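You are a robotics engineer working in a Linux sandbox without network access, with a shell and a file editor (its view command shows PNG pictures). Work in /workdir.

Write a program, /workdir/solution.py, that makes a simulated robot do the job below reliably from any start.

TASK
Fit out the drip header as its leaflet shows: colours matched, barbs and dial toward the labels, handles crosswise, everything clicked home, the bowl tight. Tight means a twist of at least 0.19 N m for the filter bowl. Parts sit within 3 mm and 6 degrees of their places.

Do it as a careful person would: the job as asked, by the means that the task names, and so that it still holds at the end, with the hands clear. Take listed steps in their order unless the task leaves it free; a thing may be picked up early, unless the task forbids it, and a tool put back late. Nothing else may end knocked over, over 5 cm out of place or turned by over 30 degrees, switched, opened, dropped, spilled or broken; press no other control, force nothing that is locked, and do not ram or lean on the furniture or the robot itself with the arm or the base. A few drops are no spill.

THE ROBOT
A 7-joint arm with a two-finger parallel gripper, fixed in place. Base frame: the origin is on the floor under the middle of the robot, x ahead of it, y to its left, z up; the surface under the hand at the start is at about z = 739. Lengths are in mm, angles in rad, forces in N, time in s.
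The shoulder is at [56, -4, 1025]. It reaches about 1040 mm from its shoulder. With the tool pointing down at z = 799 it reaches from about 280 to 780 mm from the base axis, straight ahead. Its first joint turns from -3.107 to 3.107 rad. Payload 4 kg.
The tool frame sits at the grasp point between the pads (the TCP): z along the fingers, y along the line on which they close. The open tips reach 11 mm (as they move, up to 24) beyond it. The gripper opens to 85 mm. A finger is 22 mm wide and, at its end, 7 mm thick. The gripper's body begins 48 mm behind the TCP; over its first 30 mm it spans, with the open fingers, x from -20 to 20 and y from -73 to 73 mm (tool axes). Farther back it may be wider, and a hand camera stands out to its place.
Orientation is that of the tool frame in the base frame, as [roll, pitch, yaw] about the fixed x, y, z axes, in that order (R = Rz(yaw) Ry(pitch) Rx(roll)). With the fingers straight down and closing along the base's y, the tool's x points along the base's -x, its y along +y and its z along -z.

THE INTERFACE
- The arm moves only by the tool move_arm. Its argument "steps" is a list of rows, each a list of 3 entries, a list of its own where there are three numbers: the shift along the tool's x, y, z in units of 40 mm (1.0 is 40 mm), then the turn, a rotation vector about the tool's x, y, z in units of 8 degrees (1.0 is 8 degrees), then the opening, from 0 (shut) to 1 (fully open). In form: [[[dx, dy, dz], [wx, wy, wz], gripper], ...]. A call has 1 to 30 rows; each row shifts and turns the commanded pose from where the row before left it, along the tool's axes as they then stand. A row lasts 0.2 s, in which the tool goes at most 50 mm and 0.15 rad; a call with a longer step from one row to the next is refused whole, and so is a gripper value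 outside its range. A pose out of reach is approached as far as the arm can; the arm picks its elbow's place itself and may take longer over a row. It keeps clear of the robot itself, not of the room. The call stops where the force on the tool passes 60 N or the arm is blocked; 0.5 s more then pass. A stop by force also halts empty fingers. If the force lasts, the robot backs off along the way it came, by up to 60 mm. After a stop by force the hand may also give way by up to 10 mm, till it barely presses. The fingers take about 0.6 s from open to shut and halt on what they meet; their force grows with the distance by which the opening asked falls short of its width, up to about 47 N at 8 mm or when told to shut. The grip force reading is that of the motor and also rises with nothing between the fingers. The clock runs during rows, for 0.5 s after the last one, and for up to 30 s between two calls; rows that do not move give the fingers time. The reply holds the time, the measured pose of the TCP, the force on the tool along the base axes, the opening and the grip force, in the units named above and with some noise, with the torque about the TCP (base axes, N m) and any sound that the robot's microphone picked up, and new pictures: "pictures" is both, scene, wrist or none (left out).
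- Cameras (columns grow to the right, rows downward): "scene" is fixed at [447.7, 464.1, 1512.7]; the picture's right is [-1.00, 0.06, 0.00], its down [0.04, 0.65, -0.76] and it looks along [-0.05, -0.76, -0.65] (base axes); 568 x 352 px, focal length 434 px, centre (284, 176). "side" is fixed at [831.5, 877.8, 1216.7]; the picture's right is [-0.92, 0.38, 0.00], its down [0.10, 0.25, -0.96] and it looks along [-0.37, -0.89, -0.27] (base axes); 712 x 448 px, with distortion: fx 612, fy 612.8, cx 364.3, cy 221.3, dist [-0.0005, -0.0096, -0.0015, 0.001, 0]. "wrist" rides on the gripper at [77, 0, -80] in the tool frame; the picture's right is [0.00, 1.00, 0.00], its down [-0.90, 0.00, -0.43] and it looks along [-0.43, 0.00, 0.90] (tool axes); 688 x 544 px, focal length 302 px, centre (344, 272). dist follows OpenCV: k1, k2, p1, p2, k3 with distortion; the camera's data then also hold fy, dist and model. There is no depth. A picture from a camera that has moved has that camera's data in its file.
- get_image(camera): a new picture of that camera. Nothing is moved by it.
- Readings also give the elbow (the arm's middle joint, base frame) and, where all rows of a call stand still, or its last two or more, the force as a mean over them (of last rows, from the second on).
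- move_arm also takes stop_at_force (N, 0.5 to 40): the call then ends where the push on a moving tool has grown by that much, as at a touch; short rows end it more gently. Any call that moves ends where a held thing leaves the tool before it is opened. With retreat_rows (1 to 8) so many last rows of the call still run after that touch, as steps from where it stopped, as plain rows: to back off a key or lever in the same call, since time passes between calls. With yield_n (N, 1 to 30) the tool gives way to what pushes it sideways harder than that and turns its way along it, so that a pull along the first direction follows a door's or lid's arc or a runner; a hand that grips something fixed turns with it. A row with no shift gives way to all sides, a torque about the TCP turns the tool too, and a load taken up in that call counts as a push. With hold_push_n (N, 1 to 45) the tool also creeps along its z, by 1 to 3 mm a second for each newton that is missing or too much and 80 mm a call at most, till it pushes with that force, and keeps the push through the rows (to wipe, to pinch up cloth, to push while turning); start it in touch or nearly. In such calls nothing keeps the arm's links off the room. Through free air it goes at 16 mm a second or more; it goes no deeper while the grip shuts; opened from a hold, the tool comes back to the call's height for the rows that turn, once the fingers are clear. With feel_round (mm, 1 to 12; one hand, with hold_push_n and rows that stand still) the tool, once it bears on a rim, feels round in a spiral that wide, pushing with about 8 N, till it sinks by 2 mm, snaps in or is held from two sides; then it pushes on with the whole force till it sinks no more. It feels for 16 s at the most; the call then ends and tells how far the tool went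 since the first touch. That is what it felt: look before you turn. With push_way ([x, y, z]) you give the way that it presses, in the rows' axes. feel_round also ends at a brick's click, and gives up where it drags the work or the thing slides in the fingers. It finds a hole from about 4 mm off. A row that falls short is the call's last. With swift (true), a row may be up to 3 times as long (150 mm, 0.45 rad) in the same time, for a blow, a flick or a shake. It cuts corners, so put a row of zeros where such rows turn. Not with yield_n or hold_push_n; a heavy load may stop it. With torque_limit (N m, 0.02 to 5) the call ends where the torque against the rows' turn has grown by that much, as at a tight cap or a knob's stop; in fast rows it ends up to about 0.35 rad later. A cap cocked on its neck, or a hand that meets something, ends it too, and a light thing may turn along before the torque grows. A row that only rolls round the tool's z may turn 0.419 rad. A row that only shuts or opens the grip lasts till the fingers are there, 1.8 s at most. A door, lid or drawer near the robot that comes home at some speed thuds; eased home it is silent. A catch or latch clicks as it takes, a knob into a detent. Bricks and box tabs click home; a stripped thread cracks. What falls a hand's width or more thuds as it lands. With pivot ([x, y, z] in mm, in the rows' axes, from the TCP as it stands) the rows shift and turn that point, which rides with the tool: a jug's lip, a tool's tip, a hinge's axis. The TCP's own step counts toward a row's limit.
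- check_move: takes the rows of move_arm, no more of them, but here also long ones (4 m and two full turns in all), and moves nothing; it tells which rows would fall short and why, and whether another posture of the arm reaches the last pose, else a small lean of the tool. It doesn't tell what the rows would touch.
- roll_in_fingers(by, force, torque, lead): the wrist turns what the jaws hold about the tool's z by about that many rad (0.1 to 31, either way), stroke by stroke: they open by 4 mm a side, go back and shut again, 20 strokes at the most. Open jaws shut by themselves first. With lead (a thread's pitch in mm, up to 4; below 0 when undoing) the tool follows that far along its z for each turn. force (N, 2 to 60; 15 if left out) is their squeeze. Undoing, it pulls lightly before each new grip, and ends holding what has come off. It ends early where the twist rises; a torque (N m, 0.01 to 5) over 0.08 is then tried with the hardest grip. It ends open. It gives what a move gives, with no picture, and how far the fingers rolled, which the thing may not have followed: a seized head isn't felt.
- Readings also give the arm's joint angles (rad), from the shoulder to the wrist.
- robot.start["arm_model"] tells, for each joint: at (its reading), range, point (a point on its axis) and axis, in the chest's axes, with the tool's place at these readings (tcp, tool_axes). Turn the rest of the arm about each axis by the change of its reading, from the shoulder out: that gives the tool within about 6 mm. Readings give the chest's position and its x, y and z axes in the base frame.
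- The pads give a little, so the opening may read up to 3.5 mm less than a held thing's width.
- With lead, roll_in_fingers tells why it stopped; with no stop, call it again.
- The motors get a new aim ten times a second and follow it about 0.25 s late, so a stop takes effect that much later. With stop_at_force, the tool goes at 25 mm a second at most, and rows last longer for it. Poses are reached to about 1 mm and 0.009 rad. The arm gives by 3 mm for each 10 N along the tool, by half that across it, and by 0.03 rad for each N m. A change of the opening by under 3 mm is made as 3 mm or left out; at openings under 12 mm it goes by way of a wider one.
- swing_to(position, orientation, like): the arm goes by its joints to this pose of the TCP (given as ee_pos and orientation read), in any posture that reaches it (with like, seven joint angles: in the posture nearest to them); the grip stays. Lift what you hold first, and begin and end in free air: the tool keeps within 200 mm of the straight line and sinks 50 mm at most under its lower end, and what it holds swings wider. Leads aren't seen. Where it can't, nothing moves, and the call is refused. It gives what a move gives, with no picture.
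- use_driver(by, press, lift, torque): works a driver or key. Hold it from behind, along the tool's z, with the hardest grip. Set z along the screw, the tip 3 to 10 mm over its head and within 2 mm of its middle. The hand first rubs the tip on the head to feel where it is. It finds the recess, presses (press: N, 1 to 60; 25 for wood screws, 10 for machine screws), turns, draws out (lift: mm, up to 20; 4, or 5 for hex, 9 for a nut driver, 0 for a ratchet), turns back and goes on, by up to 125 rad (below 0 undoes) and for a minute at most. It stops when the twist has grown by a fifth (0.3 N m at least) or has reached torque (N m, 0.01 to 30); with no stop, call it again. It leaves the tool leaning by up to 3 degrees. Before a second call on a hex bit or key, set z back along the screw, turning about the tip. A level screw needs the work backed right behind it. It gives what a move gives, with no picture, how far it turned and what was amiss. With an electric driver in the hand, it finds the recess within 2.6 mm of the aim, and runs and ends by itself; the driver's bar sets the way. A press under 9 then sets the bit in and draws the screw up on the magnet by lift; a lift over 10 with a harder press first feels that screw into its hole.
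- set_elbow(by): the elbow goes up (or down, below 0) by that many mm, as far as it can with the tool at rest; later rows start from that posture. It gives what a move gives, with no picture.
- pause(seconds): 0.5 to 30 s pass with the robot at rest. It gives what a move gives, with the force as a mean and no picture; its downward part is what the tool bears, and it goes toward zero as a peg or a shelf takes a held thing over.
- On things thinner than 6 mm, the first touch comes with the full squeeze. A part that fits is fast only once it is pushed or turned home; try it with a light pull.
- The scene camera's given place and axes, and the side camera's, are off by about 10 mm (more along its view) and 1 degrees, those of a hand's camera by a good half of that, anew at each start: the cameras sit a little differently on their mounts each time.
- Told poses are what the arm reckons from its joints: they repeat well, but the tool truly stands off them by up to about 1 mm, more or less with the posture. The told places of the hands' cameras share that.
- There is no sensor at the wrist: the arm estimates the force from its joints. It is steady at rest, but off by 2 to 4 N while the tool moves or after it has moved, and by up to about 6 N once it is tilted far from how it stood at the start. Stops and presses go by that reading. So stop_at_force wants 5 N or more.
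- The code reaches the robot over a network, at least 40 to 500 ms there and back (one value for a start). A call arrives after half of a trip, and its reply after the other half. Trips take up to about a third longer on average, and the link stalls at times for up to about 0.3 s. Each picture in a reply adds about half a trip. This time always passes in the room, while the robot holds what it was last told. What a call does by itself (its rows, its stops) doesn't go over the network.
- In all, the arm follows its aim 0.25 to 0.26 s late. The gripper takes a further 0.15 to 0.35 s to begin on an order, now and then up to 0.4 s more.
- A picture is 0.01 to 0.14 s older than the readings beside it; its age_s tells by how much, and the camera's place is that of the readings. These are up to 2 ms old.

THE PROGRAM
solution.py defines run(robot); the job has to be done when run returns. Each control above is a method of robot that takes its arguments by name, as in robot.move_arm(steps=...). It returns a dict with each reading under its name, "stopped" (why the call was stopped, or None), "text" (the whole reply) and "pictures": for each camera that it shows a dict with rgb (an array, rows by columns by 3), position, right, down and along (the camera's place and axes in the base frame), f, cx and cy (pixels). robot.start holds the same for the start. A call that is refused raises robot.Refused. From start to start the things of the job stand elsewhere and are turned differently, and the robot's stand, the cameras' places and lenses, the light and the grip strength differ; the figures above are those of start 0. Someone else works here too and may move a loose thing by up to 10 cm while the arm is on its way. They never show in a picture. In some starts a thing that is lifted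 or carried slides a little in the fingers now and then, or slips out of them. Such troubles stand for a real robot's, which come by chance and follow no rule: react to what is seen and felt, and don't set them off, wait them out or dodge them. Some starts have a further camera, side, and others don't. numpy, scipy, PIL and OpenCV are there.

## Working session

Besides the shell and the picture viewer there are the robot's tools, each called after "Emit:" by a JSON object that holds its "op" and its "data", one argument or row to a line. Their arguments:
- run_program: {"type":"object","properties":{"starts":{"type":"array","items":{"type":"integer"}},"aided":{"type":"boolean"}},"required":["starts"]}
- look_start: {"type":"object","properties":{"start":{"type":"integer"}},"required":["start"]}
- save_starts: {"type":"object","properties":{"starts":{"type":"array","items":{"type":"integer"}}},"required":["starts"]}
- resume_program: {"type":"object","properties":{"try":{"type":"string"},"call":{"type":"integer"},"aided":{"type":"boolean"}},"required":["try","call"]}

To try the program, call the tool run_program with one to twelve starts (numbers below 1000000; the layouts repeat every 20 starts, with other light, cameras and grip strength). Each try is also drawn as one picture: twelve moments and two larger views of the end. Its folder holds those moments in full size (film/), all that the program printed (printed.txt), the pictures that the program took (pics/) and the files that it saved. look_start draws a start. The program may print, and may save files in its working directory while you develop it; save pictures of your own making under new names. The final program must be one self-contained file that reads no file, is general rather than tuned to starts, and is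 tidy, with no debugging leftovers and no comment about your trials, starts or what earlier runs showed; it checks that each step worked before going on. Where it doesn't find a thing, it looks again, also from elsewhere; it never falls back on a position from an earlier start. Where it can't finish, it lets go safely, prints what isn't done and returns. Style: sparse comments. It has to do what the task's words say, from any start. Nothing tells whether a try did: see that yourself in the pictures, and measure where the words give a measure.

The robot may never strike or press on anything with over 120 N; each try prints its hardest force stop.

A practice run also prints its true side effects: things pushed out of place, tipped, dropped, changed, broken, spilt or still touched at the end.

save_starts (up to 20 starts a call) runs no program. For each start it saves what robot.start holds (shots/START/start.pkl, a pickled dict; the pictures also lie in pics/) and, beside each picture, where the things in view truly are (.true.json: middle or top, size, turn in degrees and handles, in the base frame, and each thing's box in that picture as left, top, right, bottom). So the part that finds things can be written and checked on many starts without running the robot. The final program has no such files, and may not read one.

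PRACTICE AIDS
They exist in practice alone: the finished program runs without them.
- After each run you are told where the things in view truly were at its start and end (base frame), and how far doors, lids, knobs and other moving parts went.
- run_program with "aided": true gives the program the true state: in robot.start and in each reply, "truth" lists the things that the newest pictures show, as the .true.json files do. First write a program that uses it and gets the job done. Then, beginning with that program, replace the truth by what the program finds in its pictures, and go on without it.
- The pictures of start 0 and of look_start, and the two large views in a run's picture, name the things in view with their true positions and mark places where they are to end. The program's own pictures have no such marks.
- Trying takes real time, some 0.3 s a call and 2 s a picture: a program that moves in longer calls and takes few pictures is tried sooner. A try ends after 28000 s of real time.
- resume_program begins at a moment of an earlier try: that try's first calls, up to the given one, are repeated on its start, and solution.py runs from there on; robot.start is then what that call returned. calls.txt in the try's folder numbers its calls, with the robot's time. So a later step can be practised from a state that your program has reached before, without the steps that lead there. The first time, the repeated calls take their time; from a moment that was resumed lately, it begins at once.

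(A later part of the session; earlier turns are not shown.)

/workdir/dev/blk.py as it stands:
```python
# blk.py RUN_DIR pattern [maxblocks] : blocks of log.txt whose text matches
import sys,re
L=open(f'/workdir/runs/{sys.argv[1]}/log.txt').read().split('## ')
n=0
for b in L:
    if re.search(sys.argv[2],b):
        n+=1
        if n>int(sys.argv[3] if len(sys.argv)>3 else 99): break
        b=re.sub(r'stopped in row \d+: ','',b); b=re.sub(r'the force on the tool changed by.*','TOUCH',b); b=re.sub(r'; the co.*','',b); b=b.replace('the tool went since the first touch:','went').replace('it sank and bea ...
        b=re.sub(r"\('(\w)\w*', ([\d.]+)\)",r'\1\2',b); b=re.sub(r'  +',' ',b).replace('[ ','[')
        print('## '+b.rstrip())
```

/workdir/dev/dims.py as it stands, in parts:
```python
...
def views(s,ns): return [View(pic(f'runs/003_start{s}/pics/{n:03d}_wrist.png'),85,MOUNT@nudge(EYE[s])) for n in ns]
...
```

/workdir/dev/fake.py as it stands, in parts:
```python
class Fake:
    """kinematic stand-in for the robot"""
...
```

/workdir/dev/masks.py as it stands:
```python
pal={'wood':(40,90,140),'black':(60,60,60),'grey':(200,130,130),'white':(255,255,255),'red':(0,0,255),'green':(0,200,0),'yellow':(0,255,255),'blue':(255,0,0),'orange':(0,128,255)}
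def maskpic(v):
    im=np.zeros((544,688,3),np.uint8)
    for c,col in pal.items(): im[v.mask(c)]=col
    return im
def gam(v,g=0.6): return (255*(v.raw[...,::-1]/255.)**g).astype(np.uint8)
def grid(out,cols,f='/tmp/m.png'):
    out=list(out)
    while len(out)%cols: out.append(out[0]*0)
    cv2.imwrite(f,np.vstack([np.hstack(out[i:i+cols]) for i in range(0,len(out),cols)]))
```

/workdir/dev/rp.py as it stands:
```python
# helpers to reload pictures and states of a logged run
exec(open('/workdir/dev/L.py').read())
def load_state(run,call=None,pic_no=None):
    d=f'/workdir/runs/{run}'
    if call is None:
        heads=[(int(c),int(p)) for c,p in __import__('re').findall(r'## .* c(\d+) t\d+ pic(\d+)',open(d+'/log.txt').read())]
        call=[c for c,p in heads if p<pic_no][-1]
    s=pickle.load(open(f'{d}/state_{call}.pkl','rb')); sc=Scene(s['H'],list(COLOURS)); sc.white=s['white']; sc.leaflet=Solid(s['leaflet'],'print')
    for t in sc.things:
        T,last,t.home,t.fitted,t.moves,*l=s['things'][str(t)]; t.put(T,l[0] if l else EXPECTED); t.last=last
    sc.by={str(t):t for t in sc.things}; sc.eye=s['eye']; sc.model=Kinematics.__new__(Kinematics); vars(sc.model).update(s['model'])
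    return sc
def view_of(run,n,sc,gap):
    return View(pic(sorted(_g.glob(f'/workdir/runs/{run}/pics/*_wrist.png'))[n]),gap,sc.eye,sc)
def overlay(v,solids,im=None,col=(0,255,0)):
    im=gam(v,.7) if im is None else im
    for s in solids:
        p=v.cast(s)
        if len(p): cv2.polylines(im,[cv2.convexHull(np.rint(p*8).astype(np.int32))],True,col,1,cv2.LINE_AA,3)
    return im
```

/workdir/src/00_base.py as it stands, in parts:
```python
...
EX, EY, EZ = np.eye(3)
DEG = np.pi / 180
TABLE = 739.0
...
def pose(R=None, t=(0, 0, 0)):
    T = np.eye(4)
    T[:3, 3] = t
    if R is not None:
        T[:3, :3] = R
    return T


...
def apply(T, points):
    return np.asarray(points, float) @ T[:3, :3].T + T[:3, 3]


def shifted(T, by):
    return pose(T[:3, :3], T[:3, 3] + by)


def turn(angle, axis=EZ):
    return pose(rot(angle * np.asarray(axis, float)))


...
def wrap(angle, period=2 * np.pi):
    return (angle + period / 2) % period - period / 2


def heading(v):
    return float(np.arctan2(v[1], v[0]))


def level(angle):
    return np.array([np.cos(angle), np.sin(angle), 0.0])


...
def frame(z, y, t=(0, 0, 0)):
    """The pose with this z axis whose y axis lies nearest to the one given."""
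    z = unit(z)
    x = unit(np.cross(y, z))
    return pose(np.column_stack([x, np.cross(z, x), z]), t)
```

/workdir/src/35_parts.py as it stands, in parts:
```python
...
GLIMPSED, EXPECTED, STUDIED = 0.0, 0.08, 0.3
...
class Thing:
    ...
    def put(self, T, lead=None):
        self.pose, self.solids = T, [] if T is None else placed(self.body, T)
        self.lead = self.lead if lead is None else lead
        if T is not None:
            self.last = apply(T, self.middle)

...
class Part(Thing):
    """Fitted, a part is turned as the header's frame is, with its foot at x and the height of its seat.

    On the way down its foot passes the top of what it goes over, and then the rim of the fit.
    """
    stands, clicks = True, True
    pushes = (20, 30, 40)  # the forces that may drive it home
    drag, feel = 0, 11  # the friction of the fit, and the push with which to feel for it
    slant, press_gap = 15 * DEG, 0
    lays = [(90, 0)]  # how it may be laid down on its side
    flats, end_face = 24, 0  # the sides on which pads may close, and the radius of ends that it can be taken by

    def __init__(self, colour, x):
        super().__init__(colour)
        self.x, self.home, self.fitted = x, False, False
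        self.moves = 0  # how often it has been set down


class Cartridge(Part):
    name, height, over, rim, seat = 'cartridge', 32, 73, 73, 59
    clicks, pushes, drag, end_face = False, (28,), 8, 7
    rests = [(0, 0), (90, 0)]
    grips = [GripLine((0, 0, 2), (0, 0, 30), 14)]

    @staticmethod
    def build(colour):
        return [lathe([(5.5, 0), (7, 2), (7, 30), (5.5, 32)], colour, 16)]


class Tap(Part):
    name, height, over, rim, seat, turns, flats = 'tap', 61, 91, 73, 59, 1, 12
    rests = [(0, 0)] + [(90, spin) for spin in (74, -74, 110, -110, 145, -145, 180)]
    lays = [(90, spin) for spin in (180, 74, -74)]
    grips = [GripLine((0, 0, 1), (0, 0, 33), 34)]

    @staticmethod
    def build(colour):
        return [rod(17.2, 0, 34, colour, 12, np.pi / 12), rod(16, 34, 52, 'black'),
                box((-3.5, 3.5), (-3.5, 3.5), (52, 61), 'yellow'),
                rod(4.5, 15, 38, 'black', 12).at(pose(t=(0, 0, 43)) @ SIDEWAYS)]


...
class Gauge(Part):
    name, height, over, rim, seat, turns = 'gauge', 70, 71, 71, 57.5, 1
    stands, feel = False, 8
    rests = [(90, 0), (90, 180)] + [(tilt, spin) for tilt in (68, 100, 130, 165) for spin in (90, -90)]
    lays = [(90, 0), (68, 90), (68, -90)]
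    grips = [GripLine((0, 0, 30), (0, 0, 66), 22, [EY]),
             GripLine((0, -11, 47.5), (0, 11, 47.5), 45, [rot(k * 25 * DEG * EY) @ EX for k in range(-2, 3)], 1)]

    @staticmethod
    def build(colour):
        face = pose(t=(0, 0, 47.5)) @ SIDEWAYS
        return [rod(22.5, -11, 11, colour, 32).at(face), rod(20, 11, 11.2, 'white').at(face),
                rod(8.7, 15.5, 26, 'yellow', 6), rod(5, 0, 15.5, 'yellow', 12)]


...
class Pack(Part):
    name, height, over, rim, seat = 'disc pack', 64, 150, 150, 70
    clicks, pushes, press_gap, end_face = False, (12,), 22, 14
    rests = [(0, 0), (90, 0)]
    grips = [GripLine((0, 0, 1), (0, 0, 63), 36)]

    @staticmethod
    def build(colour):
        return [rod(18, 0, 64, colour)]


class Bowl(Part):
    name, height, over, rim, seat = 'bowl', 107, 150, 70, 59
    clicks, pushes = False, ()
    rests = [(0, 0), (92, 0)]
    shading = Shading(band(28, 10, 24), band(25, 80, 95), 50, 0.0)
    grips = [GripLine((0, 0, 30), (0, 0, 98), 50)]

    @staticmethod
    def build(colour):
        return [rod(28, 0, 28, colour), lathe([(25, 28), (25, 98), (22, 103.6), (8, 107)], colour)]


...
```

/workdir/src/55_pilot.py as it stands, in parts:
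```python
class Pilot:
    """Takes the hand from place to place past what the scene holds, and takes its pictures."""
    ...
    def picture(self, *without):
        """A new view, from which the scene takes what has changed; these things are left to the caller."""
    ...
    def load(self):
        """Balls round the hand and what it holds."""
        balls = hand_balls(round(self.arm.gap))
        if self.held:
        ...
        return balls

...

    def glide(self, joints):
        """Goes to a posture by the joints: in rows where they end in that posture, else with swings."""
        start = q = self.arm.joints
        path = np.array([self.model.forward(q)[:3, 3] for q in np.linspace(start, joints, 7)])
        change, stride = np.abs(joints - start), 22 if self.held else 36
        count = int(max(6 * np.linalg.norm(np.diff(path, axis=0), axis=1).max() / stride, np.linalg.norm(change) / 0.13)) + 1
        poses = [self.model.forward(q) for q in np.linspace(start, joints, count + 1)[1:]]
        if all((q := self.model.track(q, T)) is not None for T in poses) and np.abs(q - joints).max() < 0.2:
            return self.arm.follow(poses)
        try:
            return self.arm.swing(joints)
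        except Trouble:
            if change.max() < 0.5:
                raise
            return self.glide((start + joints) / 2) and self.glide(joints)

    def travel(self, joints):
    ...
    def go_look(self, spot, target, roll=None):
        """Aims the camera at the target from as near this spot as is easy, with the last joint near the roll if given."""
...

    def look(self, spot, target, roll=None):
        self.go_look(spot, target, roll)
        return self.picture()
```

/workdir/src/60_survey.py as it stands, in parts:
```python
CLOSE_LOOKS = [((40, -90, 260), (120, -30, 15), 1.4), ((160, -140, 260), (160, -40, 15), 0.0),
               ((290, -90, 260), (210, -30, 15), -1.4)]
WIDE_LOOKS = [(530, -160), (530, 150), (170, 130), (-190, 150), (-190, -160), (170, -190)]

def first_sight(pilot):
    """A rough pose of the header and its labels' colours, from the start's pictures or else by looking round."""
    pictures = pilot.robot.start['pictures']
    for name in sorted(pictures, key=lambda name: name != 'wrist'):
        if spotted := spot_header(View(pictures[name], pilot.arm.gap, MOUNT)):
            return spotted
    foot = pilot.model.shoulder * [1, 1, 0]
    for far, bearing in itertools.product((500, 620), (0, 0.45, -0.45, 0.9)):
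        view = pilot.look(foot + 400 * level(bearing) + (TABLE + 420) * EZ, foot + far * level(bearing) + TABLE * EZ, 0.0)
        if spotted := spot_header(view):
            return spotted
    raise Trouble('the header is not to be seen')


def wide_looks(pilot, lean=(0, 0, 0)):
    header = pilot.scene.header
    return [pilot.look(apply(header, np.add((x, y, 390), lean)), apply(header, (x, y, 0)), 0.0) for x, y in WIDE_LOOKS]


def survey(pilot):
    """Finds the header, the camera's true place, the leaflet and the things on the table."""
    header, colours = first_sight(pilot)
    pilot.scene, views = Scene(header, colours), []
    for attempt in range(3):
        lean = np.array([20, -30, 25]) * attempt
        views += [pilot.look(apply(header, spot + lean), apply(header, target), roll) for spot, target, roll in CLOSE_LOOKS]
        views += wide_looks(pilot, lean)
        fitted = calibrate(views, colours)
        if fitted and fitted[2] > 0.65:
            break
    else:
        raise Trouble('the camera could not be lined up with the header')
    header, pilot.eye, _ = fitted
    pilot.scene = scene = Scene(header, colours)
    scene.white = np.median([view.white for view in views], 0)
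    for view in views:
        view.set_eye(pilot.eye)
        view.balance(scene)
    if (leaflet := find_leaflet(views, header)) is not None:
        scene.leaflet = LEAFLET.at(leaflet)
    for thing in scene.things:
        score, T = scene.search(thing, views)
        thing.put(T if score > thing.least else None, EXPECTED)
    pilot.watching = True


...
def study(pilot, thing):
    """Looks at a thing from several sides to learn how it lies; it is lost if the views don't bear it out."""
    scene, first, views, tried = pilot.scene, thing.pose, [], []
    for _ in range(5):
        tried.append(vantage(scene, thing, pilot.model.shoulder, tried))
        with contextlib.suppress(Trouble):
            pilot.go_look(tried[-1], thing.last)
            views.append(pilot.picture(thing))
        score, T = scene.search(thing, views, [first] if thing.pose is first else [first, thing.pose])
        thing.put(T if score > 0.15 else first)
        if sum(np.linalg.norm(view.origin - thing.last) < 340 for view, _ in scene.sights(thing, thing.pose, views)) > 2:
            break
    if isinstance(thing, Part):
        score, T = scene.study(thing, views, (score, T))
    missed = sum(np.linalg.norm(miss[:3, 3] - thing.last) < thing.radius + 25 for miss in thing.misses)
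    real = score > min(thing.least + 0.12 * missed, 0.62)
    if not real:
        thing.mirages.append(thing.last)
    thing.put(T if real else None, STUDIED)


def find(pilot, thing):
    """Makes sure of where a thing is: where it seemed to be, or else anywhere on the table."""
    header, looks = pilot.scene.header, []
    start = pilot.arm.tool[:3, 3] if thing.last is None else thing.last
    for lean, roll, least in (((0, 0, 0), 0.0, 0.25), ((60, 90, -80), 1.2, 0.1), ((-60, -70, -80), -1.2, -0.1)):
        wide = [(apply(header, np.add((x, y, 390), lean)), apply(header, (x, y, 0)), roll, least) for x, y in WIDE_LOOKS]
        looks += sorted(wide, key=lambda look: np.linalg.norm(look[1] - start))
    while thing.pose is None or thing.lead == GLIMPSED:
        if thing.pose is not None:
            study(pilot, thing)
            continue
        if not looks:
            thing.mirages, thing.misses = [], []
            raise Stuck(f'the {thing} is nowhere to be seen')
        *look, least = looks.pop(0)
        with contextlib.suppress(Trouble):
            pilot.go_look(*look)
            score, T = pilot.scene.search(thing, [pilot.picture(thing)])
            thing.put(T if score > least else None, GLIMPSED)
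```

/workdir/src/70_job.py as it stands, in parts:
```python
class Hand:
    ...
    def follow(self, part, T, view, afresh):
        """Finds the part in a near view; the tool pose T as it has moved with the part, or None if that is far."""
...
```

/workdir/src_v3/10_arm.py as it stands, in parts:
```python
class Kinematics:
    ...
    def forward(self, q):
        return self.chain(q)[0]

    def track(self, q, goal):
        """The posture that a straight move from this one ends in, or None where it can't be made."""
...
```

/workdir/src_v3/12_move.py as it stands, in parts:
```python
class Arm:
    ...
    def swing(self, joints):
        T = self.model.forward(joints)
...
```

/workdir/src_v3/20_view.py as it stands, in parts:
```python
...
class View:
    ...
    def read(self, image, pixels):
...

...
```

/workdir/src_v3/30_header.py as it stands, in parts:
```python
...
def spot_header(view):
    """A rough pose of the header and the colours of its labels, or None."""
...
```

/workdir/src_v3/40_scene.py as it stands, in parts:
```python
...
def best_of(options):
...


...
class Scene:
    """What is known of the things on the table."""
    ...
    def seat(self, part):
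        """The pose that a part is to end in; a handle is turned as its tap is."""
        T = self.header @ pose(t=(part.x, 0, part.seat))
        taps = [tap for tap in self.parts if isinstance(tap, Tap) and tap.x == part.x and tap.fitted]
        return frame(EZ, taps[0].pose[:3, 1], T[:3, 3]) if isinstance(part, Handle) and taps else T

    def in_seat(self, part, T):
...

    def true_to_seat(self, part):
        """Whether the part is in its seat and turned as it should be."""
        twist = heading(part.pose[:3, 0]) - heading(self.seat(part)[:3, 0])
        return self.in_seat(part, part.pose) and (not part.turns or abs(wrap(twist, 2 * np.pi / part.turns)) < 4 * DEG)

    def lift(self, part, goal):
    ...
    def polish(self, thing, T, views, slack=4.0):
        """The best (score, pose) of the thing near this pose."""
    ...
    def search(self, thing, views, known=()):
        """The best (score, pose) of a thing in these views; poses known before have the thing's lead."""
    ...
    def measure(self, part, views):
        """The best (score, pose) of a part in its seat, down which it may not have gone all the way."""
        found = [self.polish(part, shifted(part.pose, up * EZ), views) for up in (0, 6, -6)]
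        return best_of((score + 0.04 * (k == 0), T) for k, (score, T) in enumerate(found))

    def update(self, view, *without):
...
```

```bash
cd /workdir; cat /tmp/x.py; echo ------; cat dev/t_yaw.py dev/carts.py dev/yaws.py; ls runs | tail -30; grep -n REFUSED runs/013_*/log.txt | head -20; cat runs/013_start58/log.txt | head; cat runs/013_start58/printed.txt | head
```

```text
def run(robot):
    P=resumed(robot,'013_start51',366); arm=P.arm; sc=P.scene; P.watching=False; hand=Hand(P)
    def show(tag,p):
        P.robot.get_image(camera='wrist'); t=D.truth.get(tname(p))
        print(tag,'tcp',apply(inv(sc.header),arm.tool[:3,3]),'gap',arm.gap,'F',hv(arm.force),'Mz',arm.torque[2],t and (t['centre'][2]-TABLE,t['yaw'],t['tilt']),arm.clicked,(arm.stopped or '')[:60])
    def push(f,**k):
        T=shifted(arm.tool,-0.11*(f-arm.force[2])*unit(arm.tool[:3,3]*[1,1,0]))
        arm.follow([between(arm.tool,T,min(1,(n+1)/2)) for n in range(6)],hold_push_n=f,push_way=(-arm.tool[2,:3]).tolist(),**k)
    p=sc.by['green tap']; tip=apply(sc.header,(p.x,0,75))
    A=backed(frame(-EZ,-sc.header[:3,0],tip),fingertip(34)); arm.opening=50/85
    hand.go_near(A,60,backed(A,60)); show('green',p)
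    hand.move(A,6,stop_at_force=10); arm.settle(A); arm.set_gap(0); show('shut',p)
    for k in range(3):
        arm.line(arm.tool@turn(2.5*DEG),torque_limit=0.4); show('turn',p)
    arm.set_gap(50); show('open',p); arm.rise(60); show('up',p)
    p=sc.by['yellow tap']; tip=apply(sc.header,(p.x,0,59+52))
    A=backed(frame(-EZ,-sc.header[:3,0],tip),fingertip(14)); arm.opening=14/85
    hand.move(shifted(A,45*EZ)); hand.move(shifted(A,16*EZ)); arm.settle(shifted(A,16*EZ)); show('yellow',p)
    arm.line(shifted(A,-8*EZ),2,stop_at_force=7); show('touch',p)
    for f in (20,30,35,40,45):
        push(f); show(f'f{f}',p)
        if arm.clicked: break
    push(5); show('f5',p); print('foot',apply(arm.tool,(0,0,fingertip(14)-1.3))[2]-52-TABLE); arm.rise(50); show('up',p)
------
exec(open('/workdir/dev/rp.py').read())
import re
def cases():
    for f in sorted(_g.glob('/workdir/runs/01[23]_start*/log.txt')):
        run=f.split('/')[-2]
        for b in open(f).read().split('## ')[1:]:
            h=re.match(r'(\w+ tap|\w+ handle|gauge) c(\d+)',b)
            m=re.search(r'let go.*\n(?:    c.*\n)*  measure pic(\d+) (\S+) .*yaw (\S+) tilt (\d+)',b)
            if h and m and int(m.group(4))<4 and float(m.group(2))>.4 and re.search(r'plan .* F\d',b):
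                yield run,int(h.group(2)),h.group(1),int(m.group(1)),float(m.group(3)),float(re.findall(r'open(\d+)',b)[-1])
def multi(sc,p,views,offs):
    return best_of(sc.polish(p,p.pose@turn(a*DEG),views) for a in offs)[1]
if __name__=='__main__':
    E=collections.defaultdict(list)
    for run,call,name,n,yaw,op in cases():
        sc=load_state(run,call); p=sc.by[name]; p.put(None); views=[view_of(run,k,sc,op) for k in (n-1,n)]; per=2*np.pi/p.turns
        for off in (-7,0,7):
            p.put(sc.header@pose(t=(p.x,0,p.seat))@turn((yaw+off)*DEG))
            for key,T in (('one',multi(sc,p,views,[0])),('three',multi(sc,p,views,[0,-6,6])),('again',sc.polish(p,multi(sc,p,views,[0]),views)[1])):
                E[p.name,key,abs(off)].append((wrap(heading(T[:3,0])-heading(sc.header[:3,0])-yaw*DEG,per)/DEG,run[2:],n))
    for k,v in sorted(E.items()): print(k,len(v),'rms',round(np.sqrt(np.mean([e[0]**2 for e in v])),2),[(round(float(e[0])),e[1].replace('start',''),e[2]) for e in v if abs(e[0])>2.5][:8])
import re,glob,sys
for f in sorted(sum((glob.glob(f'/workdir/runs/{r}_start*/log.txt') for r in sys.argv[1:]),[])):
    out=[]
    for b in open(f).read().split('## ')[1:]:
        if not re.match(r'\w+ cartridge',b) or 'let go' not in b: continue
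        h=re.findall(r'hold pic\d+.*err \[(.*?)\]',b); m=re.findall(r'measure pic.*true \[(.*?)\] yaw \S+ tilt (\d+)',b)
        if h and m:
            e=h[-1].split(); t=m[-1][0].split(); out.append(f"e({e[0]},{e[1]}){'f' if 'feel' in b else ''} z{float(t[2]):.0f} t{m[-1][1]}")
    print(f.split('/')[-2],' | '.join(out))
import re,glob,sys,numpy as np
for kind in ('tap','handle','gauge'):
    H,M=[],[]
    for f in sorted(sum((glob.glob(f'/workdir/runs/{r}_start*/log.txt') for r in sys.argv[1:]),[])):
        for b in open(f).read().split('## ')[1:]:
            if not re.match(rf'(\w+ )?{kind} c',b): continue
            per=180 if kind=='handle' else 360; w=lambda a:(a+per/2)%per-per/2
            if re.search(r'plan .* F\d',b):
                m=re.search(r'hold pic(\d+).*yaw (\S+) tilt (\d+)',b)
                if m: H.append((w(float(m.group(2))),f.split('/')[-2],m.group(1)))
            for m in re.finditer(r'measure pic(\d+) (\S+) .*rv\[(.*?)\].*yaw (\S+) tilt (\d+)',b):
                if float(m.group(2))>.4 and int(m.group(5))<5: M.append((w(float(m.group(3).split()[2])-float(m.group(4))),f.split('/')[-2],m.group(1)))
    print(kind,'carried',len(H),np.round(np.std([h[0] for h in H]),1),[h for h in H if abs(h[0])>3])
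    print(kind,'measure',len(M),np.round(np.std([h[0] for h in M]),1),[(round(h[0],1),*h[1:]) for h in M if abs(h[0])>2])
010_start38
010_start39
011_start0
011_start10
011_start13
011_start14
011_start22
011_start32
011_start5
011_start6
012_start1
012_start12
012_start2
012_start3
012_start4
012_start7
012_start8
012_start9
013_start51
013_start55
013_start56
013_start57
013_start58
013_start59
014_start51
015_start56
016_start56
017_start56
018_start56
019_start51
runs/013_start51/log.txt:92:    REFUSED swing_to it found no way there; nothing moved
runs/013_start51/log.txt:173:    REFUSED swing_to it found no way there; nothing moved
runs/013_start51/log.txt:174:    REFUSED swing_to it found no way there; nothing moved
runs/013_start55/log.txt:64:    REFUSED swing_to it found no way there; nothing moved
runs/013_start55/log.txt:128:    REFUSED swing_to it found no way there; nothing moved
runs/013_start55/log.txt:203:    REFUSED swing_to it found no way there; nothing moved
runs/013_start56/log.txt:221:    REFUSED swing_to it found no way there; nothing moved
runs/013_start57/log.txt:122:    REFUSED swing_to it found no way there; nothing moved
runs/013_start57/log.txt:170:    REFUSED swing_to it found no way there; nothing moved
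runs/013_start57/log.txt:171:    REFUSED swing_to it found no way there; nothing moved
runs/013_start57/log.txt:172:    REFUSED swing_to it found no way there; nothing moved
runs/013_start57/log.txt:221:    REFUSED swing_to it found no way there; nothing moved
runs/013_start57/log.txt:222:    REFUSED swing_to it found no way there; nothing moved
runs/013_start58/log.txt:1:    REFUSED swing_to it found no way there; nothing moved
runs/013_start58/log.txt:2:    REFUSED swing_to it found no way there; nothing moved
runs/013_start58/log.txt:3:    REFUSED swing_to it found no way there; nothing moved
runs/013_start59/log.txt:64:    REFUSED swing_to it found no way there; nothing moved
runs/013_start59/log.txt:112:    REFUSED swing_to it found no way there; nothing moved
runs/013_start59/log.txt:113:    REFUSED swing_to it found no way there; nothing moved
runs/013_start59/log.txt:265:    REFUSED swing_to it found no way there; nothing moved
    REFUSED swing_to it found no way there; nothing moved
    REFUSED swing_to it found no way there; nothing moved
    REFUSED swing_to it found no way there; nothing moved
END t34 cpu1 calls15 pics3 ['red cartridge', 'green cartridge', 'yellow cartridge', 'blue cartridge', 'red tap', 'green tap', 'yellow tap', 'blue tap', 'red handle', 'green handle', 'yellow handle', 'blue handle', 'gauge', 'spine', 'disc pack', 'bowl']
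the robot refused a move: it found no way there; nothing moved
Not fitted: red cartridge, green cartridge, yellow cartridge, blue cartridge, red tap, green tap, yellow tap, blue tap, red handle, green handle, yellow handle, blue handle, gauge, spine, disc pack, bowl
```

```bash
cd /workdir; cat runs/013_start58/calls.txt | cut -c1-400 | head -30; grep -h REFUSED runs/01[12]_*/log.txt | sort | uniq -c | sort -rn | head; nproc; free -g
```

```text
1 12.7 s swing_to
2 12.7 s get_image
3 16.3 s move_arm
4 20.6 s swing_to
5 20.7 s get_image
6 24.1 s swing_to
7 27.3 s swing_to
8 27.3 s get_image
9 30.6 s swing_to
10 32.5 s swing_to
11 33.4 s move_arm
12 34.5 s move_arm
     29     REFUSED swing_to it found no way there; nothing moved
2
               total        used        free      shared  buff/cache   available
Mem:               3           0           3           0           0           3
Swap:              0           0           0
```

Emit:
{"op": "save_starts", "data": {
  "starts": [58]
}}

```text
shots/58: start.pkl, pics/000_scene.true.json, pics/000_wrist.true.json, pics/000_side.true.json
```

```bash
cd /workdir; ls runs/013_start58 runs/013_start58/pics; cat dev/fake.py | head -50; cat dev/L.py dev/rp.py; cat runs/013_start58/pics/*3*wrist.json | head -30
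```

```text
runs/013_start58:
calls.txt
film
film.png
log.txt
pics
printed.txt
solution.py

runs/013_start58/pics:
000_scene.json
000_scene.png
000_side.json
000_side.png
000_wrist.json
000_wrist.png
003_wrist.json
003_wrist.png
007_wrist.json
007_wrist.png
011_wrist.json
011_wrist.png
class Fake:
    """kinematic stand-in for the robot"""
    class Refused(Exception): pass
    def __init__(s,n):
        s.start=pickle.load(open(f'/workdir/shots/{n%20}/start.pkl','rb')); s.K=Kinematics(s.start); s.q=np.array(s.start['joint angles']); s.gap=85.; s.t=0; s.log=[]
    def rep(s,st=None):
        T=s.K.forward(s.q); return {'ee_pos':T[:3,3],'orientation':Rotation.from_matrix(T[:3,:3]).as_euler('xyz'),'joint angles':s.q.copy(),'finger_gap':s.gap,'wrist_force':[0,0,0],'ft_torque':[0,0,0],'stopped':st,'text':'','time':s.t}
    def swing_to(s,position,orientation,like):
        d=np.abs(np.array(like)-s.q).max(); s.t+=2+d/.45; s.q=np.array(like); s.log.append(f'S{d:.1f}'); return s.rep()
    def move_arm(s,steps,**k):
        T=s.K.forward(s.q); s.t+=.7+.2*len(steps); s.log.append(f'r{len(steps)}')
        for d,w,g in steps:
            T=T@pose(rot(np.array(w)*8*DEG),np.array(d)*40); q=s.K.track(s.q,T); s.gap=g*85
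            if q is None: return s.rep('short')
            s.q=q
        return s.rep()
import glob as _g, json, pickle, sys, time, os
exec(''.join(open(f).read() for f in sorted(_g.glob('/workdir/src/*.py'))))
np.set_printoptions(precision=2, suppress=True, linewidth=190)
def pic(p):
    d=json.load(open(p.replace('.png','.json'))); d['rgb']=cv2.imread(p)[...,::-1].copy(); return d
exec(open('/workdir/dev/masks.py').read())
# helpers to reload pictures and states of a logged run
exec(open('/workdir/dev/L.py').read())
def load_state(run,call=None,pic_no=None):
    d=f'/workdir/runs/{run}'
    if call is None:
        heads=[(int(c),int(p)) for c,p in __import__('re').findall(r'## .* c(\d+) t\d+ pic(\d+)',open(d+'/log.txt').read())]
        call=[c for c,p in heads if p<pic_no][-1]
    s=pickle.load(open(f'{d}/state_{call}.pkl','rb')); sc=Scene(s['H'],list(COLOURS)); sc.white=s['white']; sc.leaflet=Solid(s['leaflet'],'print')
    for t in sc.things:
        T,last,t.home,t.fitted,t.moves,*l=s['things'][str(t)]; t.put(T,l[0] if l else EXPECTED); t.last=last
    sc.by={str(t):t for t in sc.things}; sc.eye=s['eye']; sc.model=Kinematics.__new__(Kinematics); vars(sc.model).update(s['model'])
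    return sc
def view_of(run,n,sc,gap):
    return View(pic(sorted(_g.glob(f'/workdir/runs/{run}/pics/*_wrist.png'))[n]),gap,sc.eye,sc)
def overlay(v,solids,im=None,col=(0,255,0)):
    im=gam(v,.7) if im is None else im
    for s in solids:
        p=v.cast(s)
        if len(p): cv2.polylines(im,[cv2.convexHull(np.rint(p*8).astype(np.int32))],True,col,1,cv2.LINE_AA,3)
    return im
{"position": [424.3, 307.0, 999.7], "right": [0.8668, 0.4968, 0.0441], "down": [0.3855, -0.7237, 0.5724], "along": [0.3163, -0.4791, -0.8188], "f": 301.6, "cx": 344.0, "cy": 272.0, "age_s": 0.037}
```

```bash
cd /workdir; cat > /tmp/s58.py <<'E'
exec(open('/workdir/dev/L.py').read()); exec(open('/workdir/dev/fake.py').read().replace('n%20','n'))
r=Fake(58); P=Pilot(r); H,col=first_sight(P); P.scene=Scene(H,col); P.picture=lambda *a:print('  pic')
o=r.swing_to
def sw(position,orientation,like):
    a,b=r.q,np.array(like); path=np.array([r.K.forward(q)[:3,3] for q in np.linspace(a,b,9)])
    print('swing',a,'->',b,'z',path[:,2].round(),'r',np.hypot(*path[:,:2].T).round()); return o(position,orientation,like)
r.swing_to=sw
for spot,target,roll in CLOSE_LOOKS: P.look(apply(H,spot),apply(H,target),roll)
wide_looks(P); print(r.log); print(r.K.range.T)
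E
OMP_NUM_THREADS=1 python3 /tmp/s58.py
```

```text
swing [ 0.32  0.49  0.75  1.37 -0.33  1.41 -2.71] -> [0.62 0.47 0.   1.64 0.2  1.01 1.36] z [1031. 1014.  998.  984.  971.  959.  949.  941.  933.] r [543. 540. 537. 534. 531. 529. 528. 526. 525.]
  pic
swing [ 0.57  0.47 -0.34  1.86 -0.88  0.01  0.69] -> [ 0.53  0.47 -0.67  2.08 -2.09 -0.99  0.14] z [985. 987. 983. 973. 959. 942. 925. 911. 901.] r [679. 681. 674. 659. 635. 602. 559. 509. 452.]
  pic
swing [ 0.53  0.47 -0.67  2.08 -2.09 -0.99  0.14] -> [ 0.82  0.38  0.14  2.09 -1.27 -0.17 -0.66] z [901. 904. 909. 916. 924. 931. 937. 941. 943.] r [452. 487. 519. 546. 569. 587. 599. 606. 608.]
swing [ 0.82  0.38  0.14  2.09 -1.27 -0.17 -0.66] -> [ 1.12  0.29  0.95  2.1  -0.44  0.65 -1.46] z [943. 944. 943. 940. 937. 933. 930. 928. 928.] r [608. 605. 597. 584. 567. 546. 520. 492. 462.]
  pic
swing [ 1.12  0.29  0.95  2.1  -0.44  0.65 -1.46] -> [-0.58 -0.19  0.    2.09 -0.01  1.02  0.07] z [ 928.  935.  946.  959.  974.  990. 1005. 1020. 1034.] r [462. 448. 435. 421. 406. 391. 374. 355. 336.]
  pic
swing [-0.58 -0.19  0.    2.09 -0.01  1.02  0.07] -> [-0.66  0.55 -0.51  1.25  0.22  1.19  0.18] z [1034. 1043. 1049. 1052. 1052. 1050. 1046. 1041. 1034.] r [336. 373. 411. 449. 487. 524. 561. 596. 629.]
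  pic
  pic
swing [-0.16  0.53 -0.66  1.33  0.31  1.17  0.03] -> [ 0.76  0.88  0.    0.39  0.05  1.55 -0.23] z [1034. 1040. 1046. 1051. 1057. 1064. 1072. 1080. 1089.] r [611. 637. 662. 685. 706. 725. 742. 756. 768.]
  pic
  pic
  pic
['S4.1', 'r14', 'S1.2', 'S0.8', 'S0.8', 'S1.7', 'S0.8', 'r10', 'r1', 'S0.9', 'r2', 'r8', 'r11']
[[-3.05 -2.2  -3.05  0.03 -3.05 -2.04 -3.05]
 [ 3.05  2.2   3.05  2.53  3.05  2.04  3.05]]
```

```bash
cd /workdir; cat runs/019_start51/printed.txt | cut -c1-220; python3 dev/blk.py 013_start51 "green tap" 2 | cut -c1-230; python3 - <<'E'
import pickle,glob,numpy as np
for f in sorted(glob.glob('/workdir/dev/scene_*.pkl')):
    H=pickle.load(open(f,'rb'))[0]
    print(f.split('_')[-1][:-4],[int(np.hypot(*(H[:3,3]+H[:3,0]*x)[:2])) for x in (0,68,132,324)],int(np.degrees(np.arctan2(H[1,0],H[0,0]))),end=' | ')
E
```

```text
green tcp [195.7  -0.6 157.5] gap 49.7 F [-0.9 -0.4  3.9] Mz 0.06 (90.0, -83.0, 0) False 
shut tcp [196.    0.5  98.7] gap 33.5 F [-0.6 -1.4  2. ] Mz -0.04 (90.0, -83.0, 0) False 
turn tcp [196.1   0.5  98.6] gap 33.5 F [-0.5 -0.8  3.9] Mz -0.05 (90.0, -85.0, 0) False 
turn tcp [196.    0.5  98.7] gap 33.5 F [ 0.5 -0.9  3.4] Mz -0.16 (90.0, -87.0, 0) False 
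turn tcp [196.2   0.3  98.6] gap 33.5 F [ 0.1 -1.6  3.4] Mz -0.06 (90.0, -90.0, 0) False 
open tcp [196.2   0.4  98.6] gap 50.4 F [ 0.1 -1.4  3.3] Mz -0.06 (90.0, -90.0, 0) False 
up tcp [196.4   0.9 158.7] gap 50.4 F [-0.7 -1.4  0.3] Mz 0.06 (90.0, -90.0, 0) False 
yellow tcp [259.7   0.1 151.8] gap 14.3 F [ 0.  -2.   2.2] Mz -0.01 (90.0, -89.0, 0) False 
touch tcp [260.   -0.1 135.8] gap 14.3 F [ 1.1 -1.1  2.6] Mz 0.13 (90.0, -89.0, 0) False stopped in row 13: the force on the tool changed by as much 
f20 tcp [259.7  -0.2 135.5] gap 14.3 F [ 1.9 -2.7 20.8] Mz 0.16 (90.0, -89.0, 0) False 
f30 tcp [259.6  -0.2 135.4] gap 14.8 F [ 1.8 -4.7 31.2] Mz 0.15 (89.0, -89.0, 0) False 
f35 tcp [259.7  -0.4 135.3] gap 14.8 F [ 1.2 -4.3 34.4] Mz 0.15 (89.0, -89.0, 0) False 
f40 tcp [259.2  -0.4 133.7] gap 13.5 F [ 1.4 -4.2 38.7] Mz 0.13 (89.0, -89.0, 0) True 
f5 tcp [259.6  -0.  134.2] gap 14.8 F [-0.3 -1.7  2.2] Mz 0.11 (89.0, -89.0, 0) True stopped in row 6: the held thing left the tool; the commande
foot 58.91987439503316
up tcp [259.1  -1.  184.6] gap 14.8 F [-0.2 -0.2  0.6] Mz 0.12 (89.0, -89.0, 0) True 
## green tap c251 t467 pic60 cpu71
 plan green tap s5.3 40/52 w34 tcp[14.7 8.7 33.1] open52 up0.00 cpu0.6
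 hover pic61 moved [-0. 0.2 -0.8] apart 1.1 score 0.81 [err [-0.3 -0.5 -1.2] true [554. 157.7 13.9] yaw 53 tilt 90] 
 down pic62 moved [1.1 0.8 0.1] apart 1.4 score 0.77 [err [0.9 0.3 -0.7] true [554. 157.7 13.9] yaw 53 tilt 90] 
 picked gap 34.1 edges 275
 hold pic64 [err [0.2 0.1 0.6] true [435. 157.6 79.9] yaw 148 tilt 1]
 c272 t501 s7 foot [430.2 150. 1. ] F [-2. -1. 5.] gap 34.1 TOUCH
 let go 1.1
## green tap c275 t505 pic64 cpu73
 plan green tap F1.2 0/0 w34 tcp[0. 0. 37.] open52 up1.00 cpu0.4
 hover pic65 moved [0. -0.6 -0. ] apart 0.6 score 0.81 [err [-0.4 -0.1 0.5] true [436. 158.6 29.9] yaw 148 tilt 0] 
 down pic66 moved [0.3 0.2 -0.1] apart 0.5 score 0.80 [err [-0.1 0.1 0.4] true [436. 158.6 29.9] yaw 148 tilt 0] 
 picked gap 34.1 edges 286
 hold pic68 [err [-1.2 -0.9 -0.8] true [197.1 -10.5 146.9] yaw 6 tilt 1]
 in foot 58.8
 c296 t544 h20 foot [196.3 0.7 57.6] F [-4. 2. 18.] gap 33.5 heard: snap
 let go -1.4
 measure pic70 0.83 [196.1 0.3 57.8] rv[0. 0.1 3.3] [err [-0.4 -0.8 -0.6] true [197.1 -9.5 88.9] yaw 7 tilt 0]
 -> green tap home True fitted True
0 [615, 591, 574, 567] -135 | 10 [752, 704, 662, 561] -89 | 13 [637, 608, 587, 563] -89 | 14 [615, 591, 575, 567] -134 | 21 [534, 519, 513, 541] -90 | 22 [597, 577, 566, 576] -134 | 23 [645, 627, 617, 625] -134 | 24 [533, 518, 512, 540] -89 | 27 [616, 591, 575, 567] -134 | 28 [522, 513, 513, 559] -90 | 29 [581, 568, 562, 588] -134 | 30 [751, 703, 661, 560] -90 | 31 [598, 579, 568, 577] -90 | 32 [582, 568, 562, 588] -90 | 35 [570, 544, 526, 518] -89 | 36 [662, 639, 624, 617] -134 | 37 [571, 544, 526, 519] -89 | 38 [622, 586, 558, 515] -89 | 39 [571, 544, 526, 518] -89 | 5 [615, 591, 574, 567] -134 | 6 [551, 530, 517, 528] -90 | 
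```

```bash
cd /workdir; cp -r src src_v4; sed -n 60,114p src/30_header.py; python3 - <<'E'
import re
def sub(f,a,b):
    s=open(f).read(); assert s.count(a)==1,(f,a,s.count(a)); open(f,'w').write(s.replace(a,b))
# pilot
sub('src/55_pilot.py','''        if all((q := self.model.track(q, T)) is not None for T in poses) and np.abs(q - joints).max() < 0.2:
            return self.arm.follow(poses)
        try:
            return self.arm.swing(joints)
        except Trouble:
            if change.max() < 0.5:
                raise
            return self.glide((start + joints) / 2) and self.glide(joints)
''','''        if not all((q := self.model.track(q, T)) is not None for T in poses) or np.abs(q - joints).max() > 0.2:
            with contextlib.suppress(Trouble):
                return self.arm.swing(joints)
            if splits and change.max() > 0.5:
                return self.glide((start + joints) / 2, splits - 1) and self.glide(joints, splits - 1)
        return self.arm.follow(poses)
''')
sub('src/55_pilot.py','''    def glide(self, joints):
        """Goes to a posture by the joints: in rows where they end in that posture, else with swings."""''','''    def glide(self, joints, splits=3):
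        """Goes to a posture by the joints: in rows where they end in that posture or no swing is to be had."""''')
sub('src/55_pilot.py','''    def look(self, spot, target, roll=None):
        self.go_look(spot, target, roll)
        return self.picture()
''','''    def look(self, spot, target, roll=None, *without):
        """A list with the view from there; it is empty if the arm does not get there."""
        try:
            self.go_look(spot, target, roll)
        except Trouble:
            return []
        return [self.picture(*without)]
''')
# survey
sub('src/60_survey.py','''        view = pilot.look(foot + 400 * level(bearing) + (TABLE + 420) * EZ, foot + far * level(bearing) + TABLE * EZ, 0.0)
        if spotted := spot_header(view):
            return spotted
''','''        for view in pilot.look(foot + 400 * level(bearing) + (TABLE + 420) * EZ, foot + far * level(bearing) + TABLE * EZ, 0.0):
            if spotted := spot_header(view):
                return spotted
''')
sub('src/60_survey.py','''def wide_looks(pilot, lean=(0, 0, 0)):
    header = pilot.scene.header
    return [pilot.look(apply(header, np.add((x, y, 390), lean)), apply(header, (x, y, 0)), 0.0) for x, y in WIDE_LOOKS]


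''','')
sub('src/60_survey.py','''        lean = np.array([20, -30, 25]) * attempt
        views += [pilot.look(apply(header, spot + lean), apply(header, target), roll) for spot, target, roll in CLOSE_LOOKS]
        views += wide_looks(pilot, lean)
''','''        for spot, target, roll in CLOSE_LOOKS + WIDE_LOOKS:
            views += pilot.look(apply(header, spot + np.array([20, -30, 25]) * attempt), apply(header, target), roll)
''')
sub('src/60_survey.py','''WIDE_LOOKS = [(530, -160), (530, 150), (170, 130), (-190, 150), (-190, -160), (170, -190)]''',
'''WIDE_LOOKS = [((x, y, 390), (x, y, 0), 0.0) for x, y in ((530, -160), (530, 150), (170, 130), (-190, 150), (-190, -160), (170, -190))]''')
sub('src/60_survey.py','''        with contextlib.suppress(Trouble):
            pilot.go_look(tried[-1], thing.last)
            views.append(pilot.picture(thing))
''','''        views += pilot.look(tried[-1], thing.last, None, thing)
''')
sub('src/60_survey.py','''        wide = [(apply(header, np.add((x, y, 390), lean)), apply(header, (x, y, 0)), roll, least) for x, y in WIDE_LOOKS]''',
'''        wide = [(apply(header, np.add(spot, lean)), apply(header, target), roll, least) for spot, target, _ in WIDE_LOOKS]''')
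sub('src/60_survey.py','''        with contextlib.suppress(Trouble):
            pilot.go_look(*look)
            score, T = pilot.scene.search(thing, [pilot.picture(thing)])
            thing.put(T if score > least else None, GLIMPSED)
''','''        score, T = pilot.scene.search(thing, pilot.look(*look, thing))
        thing.put(T if score > least else None, GLIMPSED)
''')
# parts
sub('src/35_parts.py','''    pushes = (20, 30, 40)  # the forces that may drive it home
    drag, feel = 0, 11  # the friction of the fit, and the push with which to feel for it
    slant, press_gap = 15 * DEG, 0
''','''    pushes, presses = (20, 30), (30, 38, 45)  # the forces that may drive it home, in the grip and with the fingertips
    drag, feel = 0, 11  # the friction of the fit, and the push with which to feel for it
    depths = (5, 5)  # how far under the rim its foot counts as in, before and after feeling
    slant, press_gap, stem = 15 * DEG, 0, 0
''')
sub('src/35_parts.py','''        self.moves = 0  # how often it has been set down
''','''        self.moves, self.stalls = 0, 0  # how often it has been set down, and set right in its seat
''')
sub('src/35_parts.py',"""'cartridge', 32, 73, 73, 59
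    clicks, pushes, drag, end_face = False, (28,), 8, 7""","""'cartridge', 32, 73, 73, 58.5
    clicks, pushes, presses, drag, end_face = False, (18,), (15,), 8, 7""")
sub('src/35_parts.py',"""'tap', 61, 91, 73, 59, 1, 12
""","""'tap', 61, 91, 73, 59, 1, 12
    press_gap, stem = 14, 9
""")
sub('src/35_parts.py',"stands, feel = False, 8","stands, pushes, feel = False, (20, 30, 40), 8")
sub('src/35_parts.py',"clicks, pushes, press_gap, end_face = False, (12,), 22, 14","clicks, pushes, presses, press_gap, end_face = False, (12,), (15,), 22, 14")
sub('src/35_parts.py',"clicks, pushes = False, ()","clicks, pushes, presses, depths = False, (), (15,), (1.3, -4)")
# scene
sub('src/40_scene.py','''        """The pose that a part is to end in; a handle is turned as its tap is."""''','''        """The pose that a part is to end in; a handle goes half way with its tap's twist."""''')
sub('src/40_scene.py','''        return frame(EZ, taps[0].pose[:3, 1], T[:3, 3]) if isinstance(part, Handle) and taps else T''','''        return T @ turn(self.twist(taps[0]) / 2) if isinstance(part, Handle) and taps else T''')
sub('src/40_scene.py','''    def true_to_seat(self, part):
        """Whether the part is in its seat and turned as it should be."""
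        twist = heading(part.pose[:3, 0]) - heading(self.seat(part)[:3, 0])
        return self.in_seat(part, part.pose) and (not part.turns or abs(wrap(twist, 2 * np.pi / part.turns)) < 4 * DEG)
''','''    def twist(self, part):
        """How far a part is turned from how it is to sit."""
        twist = heading(part.pose[:3, 0]) - heading(self.seat(part)[:3, 0])
        return wrap(twist, 2 * np.pi / part.turns) if part.turns else 0.0

    def true_to_seat(self, part):
        return self.in_seat(part, part.pose) and abs(self.twist(part)) < min(3 + part.stalls, 5) * DEG
''')
sub('src/40_scene.py','''        found = [self.polish(part, shifted(part.pose, up * EZ), views) for up in (0, 6, -6)]
        return best_of((score + 0.04 * (k == 0), T) for k, (score, T) in enumerate(found))
''','''        score, T = best_of(self.polish(part, part.pose @ turn(spin * DEG), views) for spin in ((0, 6, -6) if part.turns else (0,)))
        return best_of([(score + 0.04, T)] + [self.polish(part, shifted(T, up * EZ), views) for up in (6, -6)])
''')
E
```

```text
    ring = np.array([level(a) for a in np.arange(20) * np.pi / 10])
    for x, z, radius in [(x, 73, 7.3) for x in OUTLET_X] + [(0, 70, 7.8), (GAUGE_X, 71, 5.3)]:
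        marks.append((ring * radius + [x, 0, z], np.cross(EZ, ring), 'black'))
    return marks


def find_marks(view, header, marks, reach):
    rows = []
    for spots, tangents, colour in marks:
        pixels = view.project(apply(header, spots))
        normals = unit(view.project(apply(header, spots + tangents)) - pixels)[:, ::-1] * [-1, 1]
        found, strength = view.edges(pixels, normals, colour, reach)
        seen = view.inside(pixels) & ~view.read(view.hand, pixels) & (colour != 'black' or reach < 5)
        rows.append((spots, found, normals, seen * (strength > 0.08) * 2.0))
    return [np.concatenate(column) for column in zip(*rows)]


def fit_marks(views, edges, header, scale):
    """The header's pose and the camera's place on the hand that explain these edges, and the share that they do."""
    def unpack(x):
        return shifted(header, (TABLE - header[2, 3]) * EZ) @ nudge([*x[:3], 0, 0, x[3]]), MOUNT @ nudge(x[4:])

    def residuals(x):
        where, eye = unpack(x)
        gaps = [((view.project(apply(where, spots), view.tool @ eye) - found) * normals).sum(1)
                for view, (spots, found, normals, _) in zip(views, edges)]
        return np.concatenate(gaps), np.concatenate([trust for *_, trust in edges])

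    x = np.zeros(10)
    for wide in (30, 5, scale):
        x, _ = solve(residuals, x, spread(20, 20, 0.2, 0.05, 6, 6, 12, 0.015, 0.015, 0.015), wide)
    gaps, trust = residuals(x)
    where, eye = unpack(x)
    for view in views:
        view.set_eye(eye)
    return where, eye, np.mean(np.abs(gaps[trust > 0]) < 1)


def calibrate(views, colours):
    """The header's pose, the camera's true place on the hand, and how well they fit; None without enough views."""
    marks, used, edges = header_marks(colours), [], []
    for view in views:
        spotted = spot_header(view)
        if spotted and spotted[1] == colours:
            header = spotted[0]
            for reach in (8, 5, 3):
                found = find_marks(view, header, marks, reach)
                header, _, share = fit_marks([view], [found], header, reach / 3)
            if share > 0.7:
                used.append(view)
                edges.append(found)
    if len(used) < 3:
        return None
    header = fit_marks(used, edges, header, 1.0)[0]
    return fit_marks(used, [find_marks(view, header, marks, 2.5) for view in used], header, 0.7)
```

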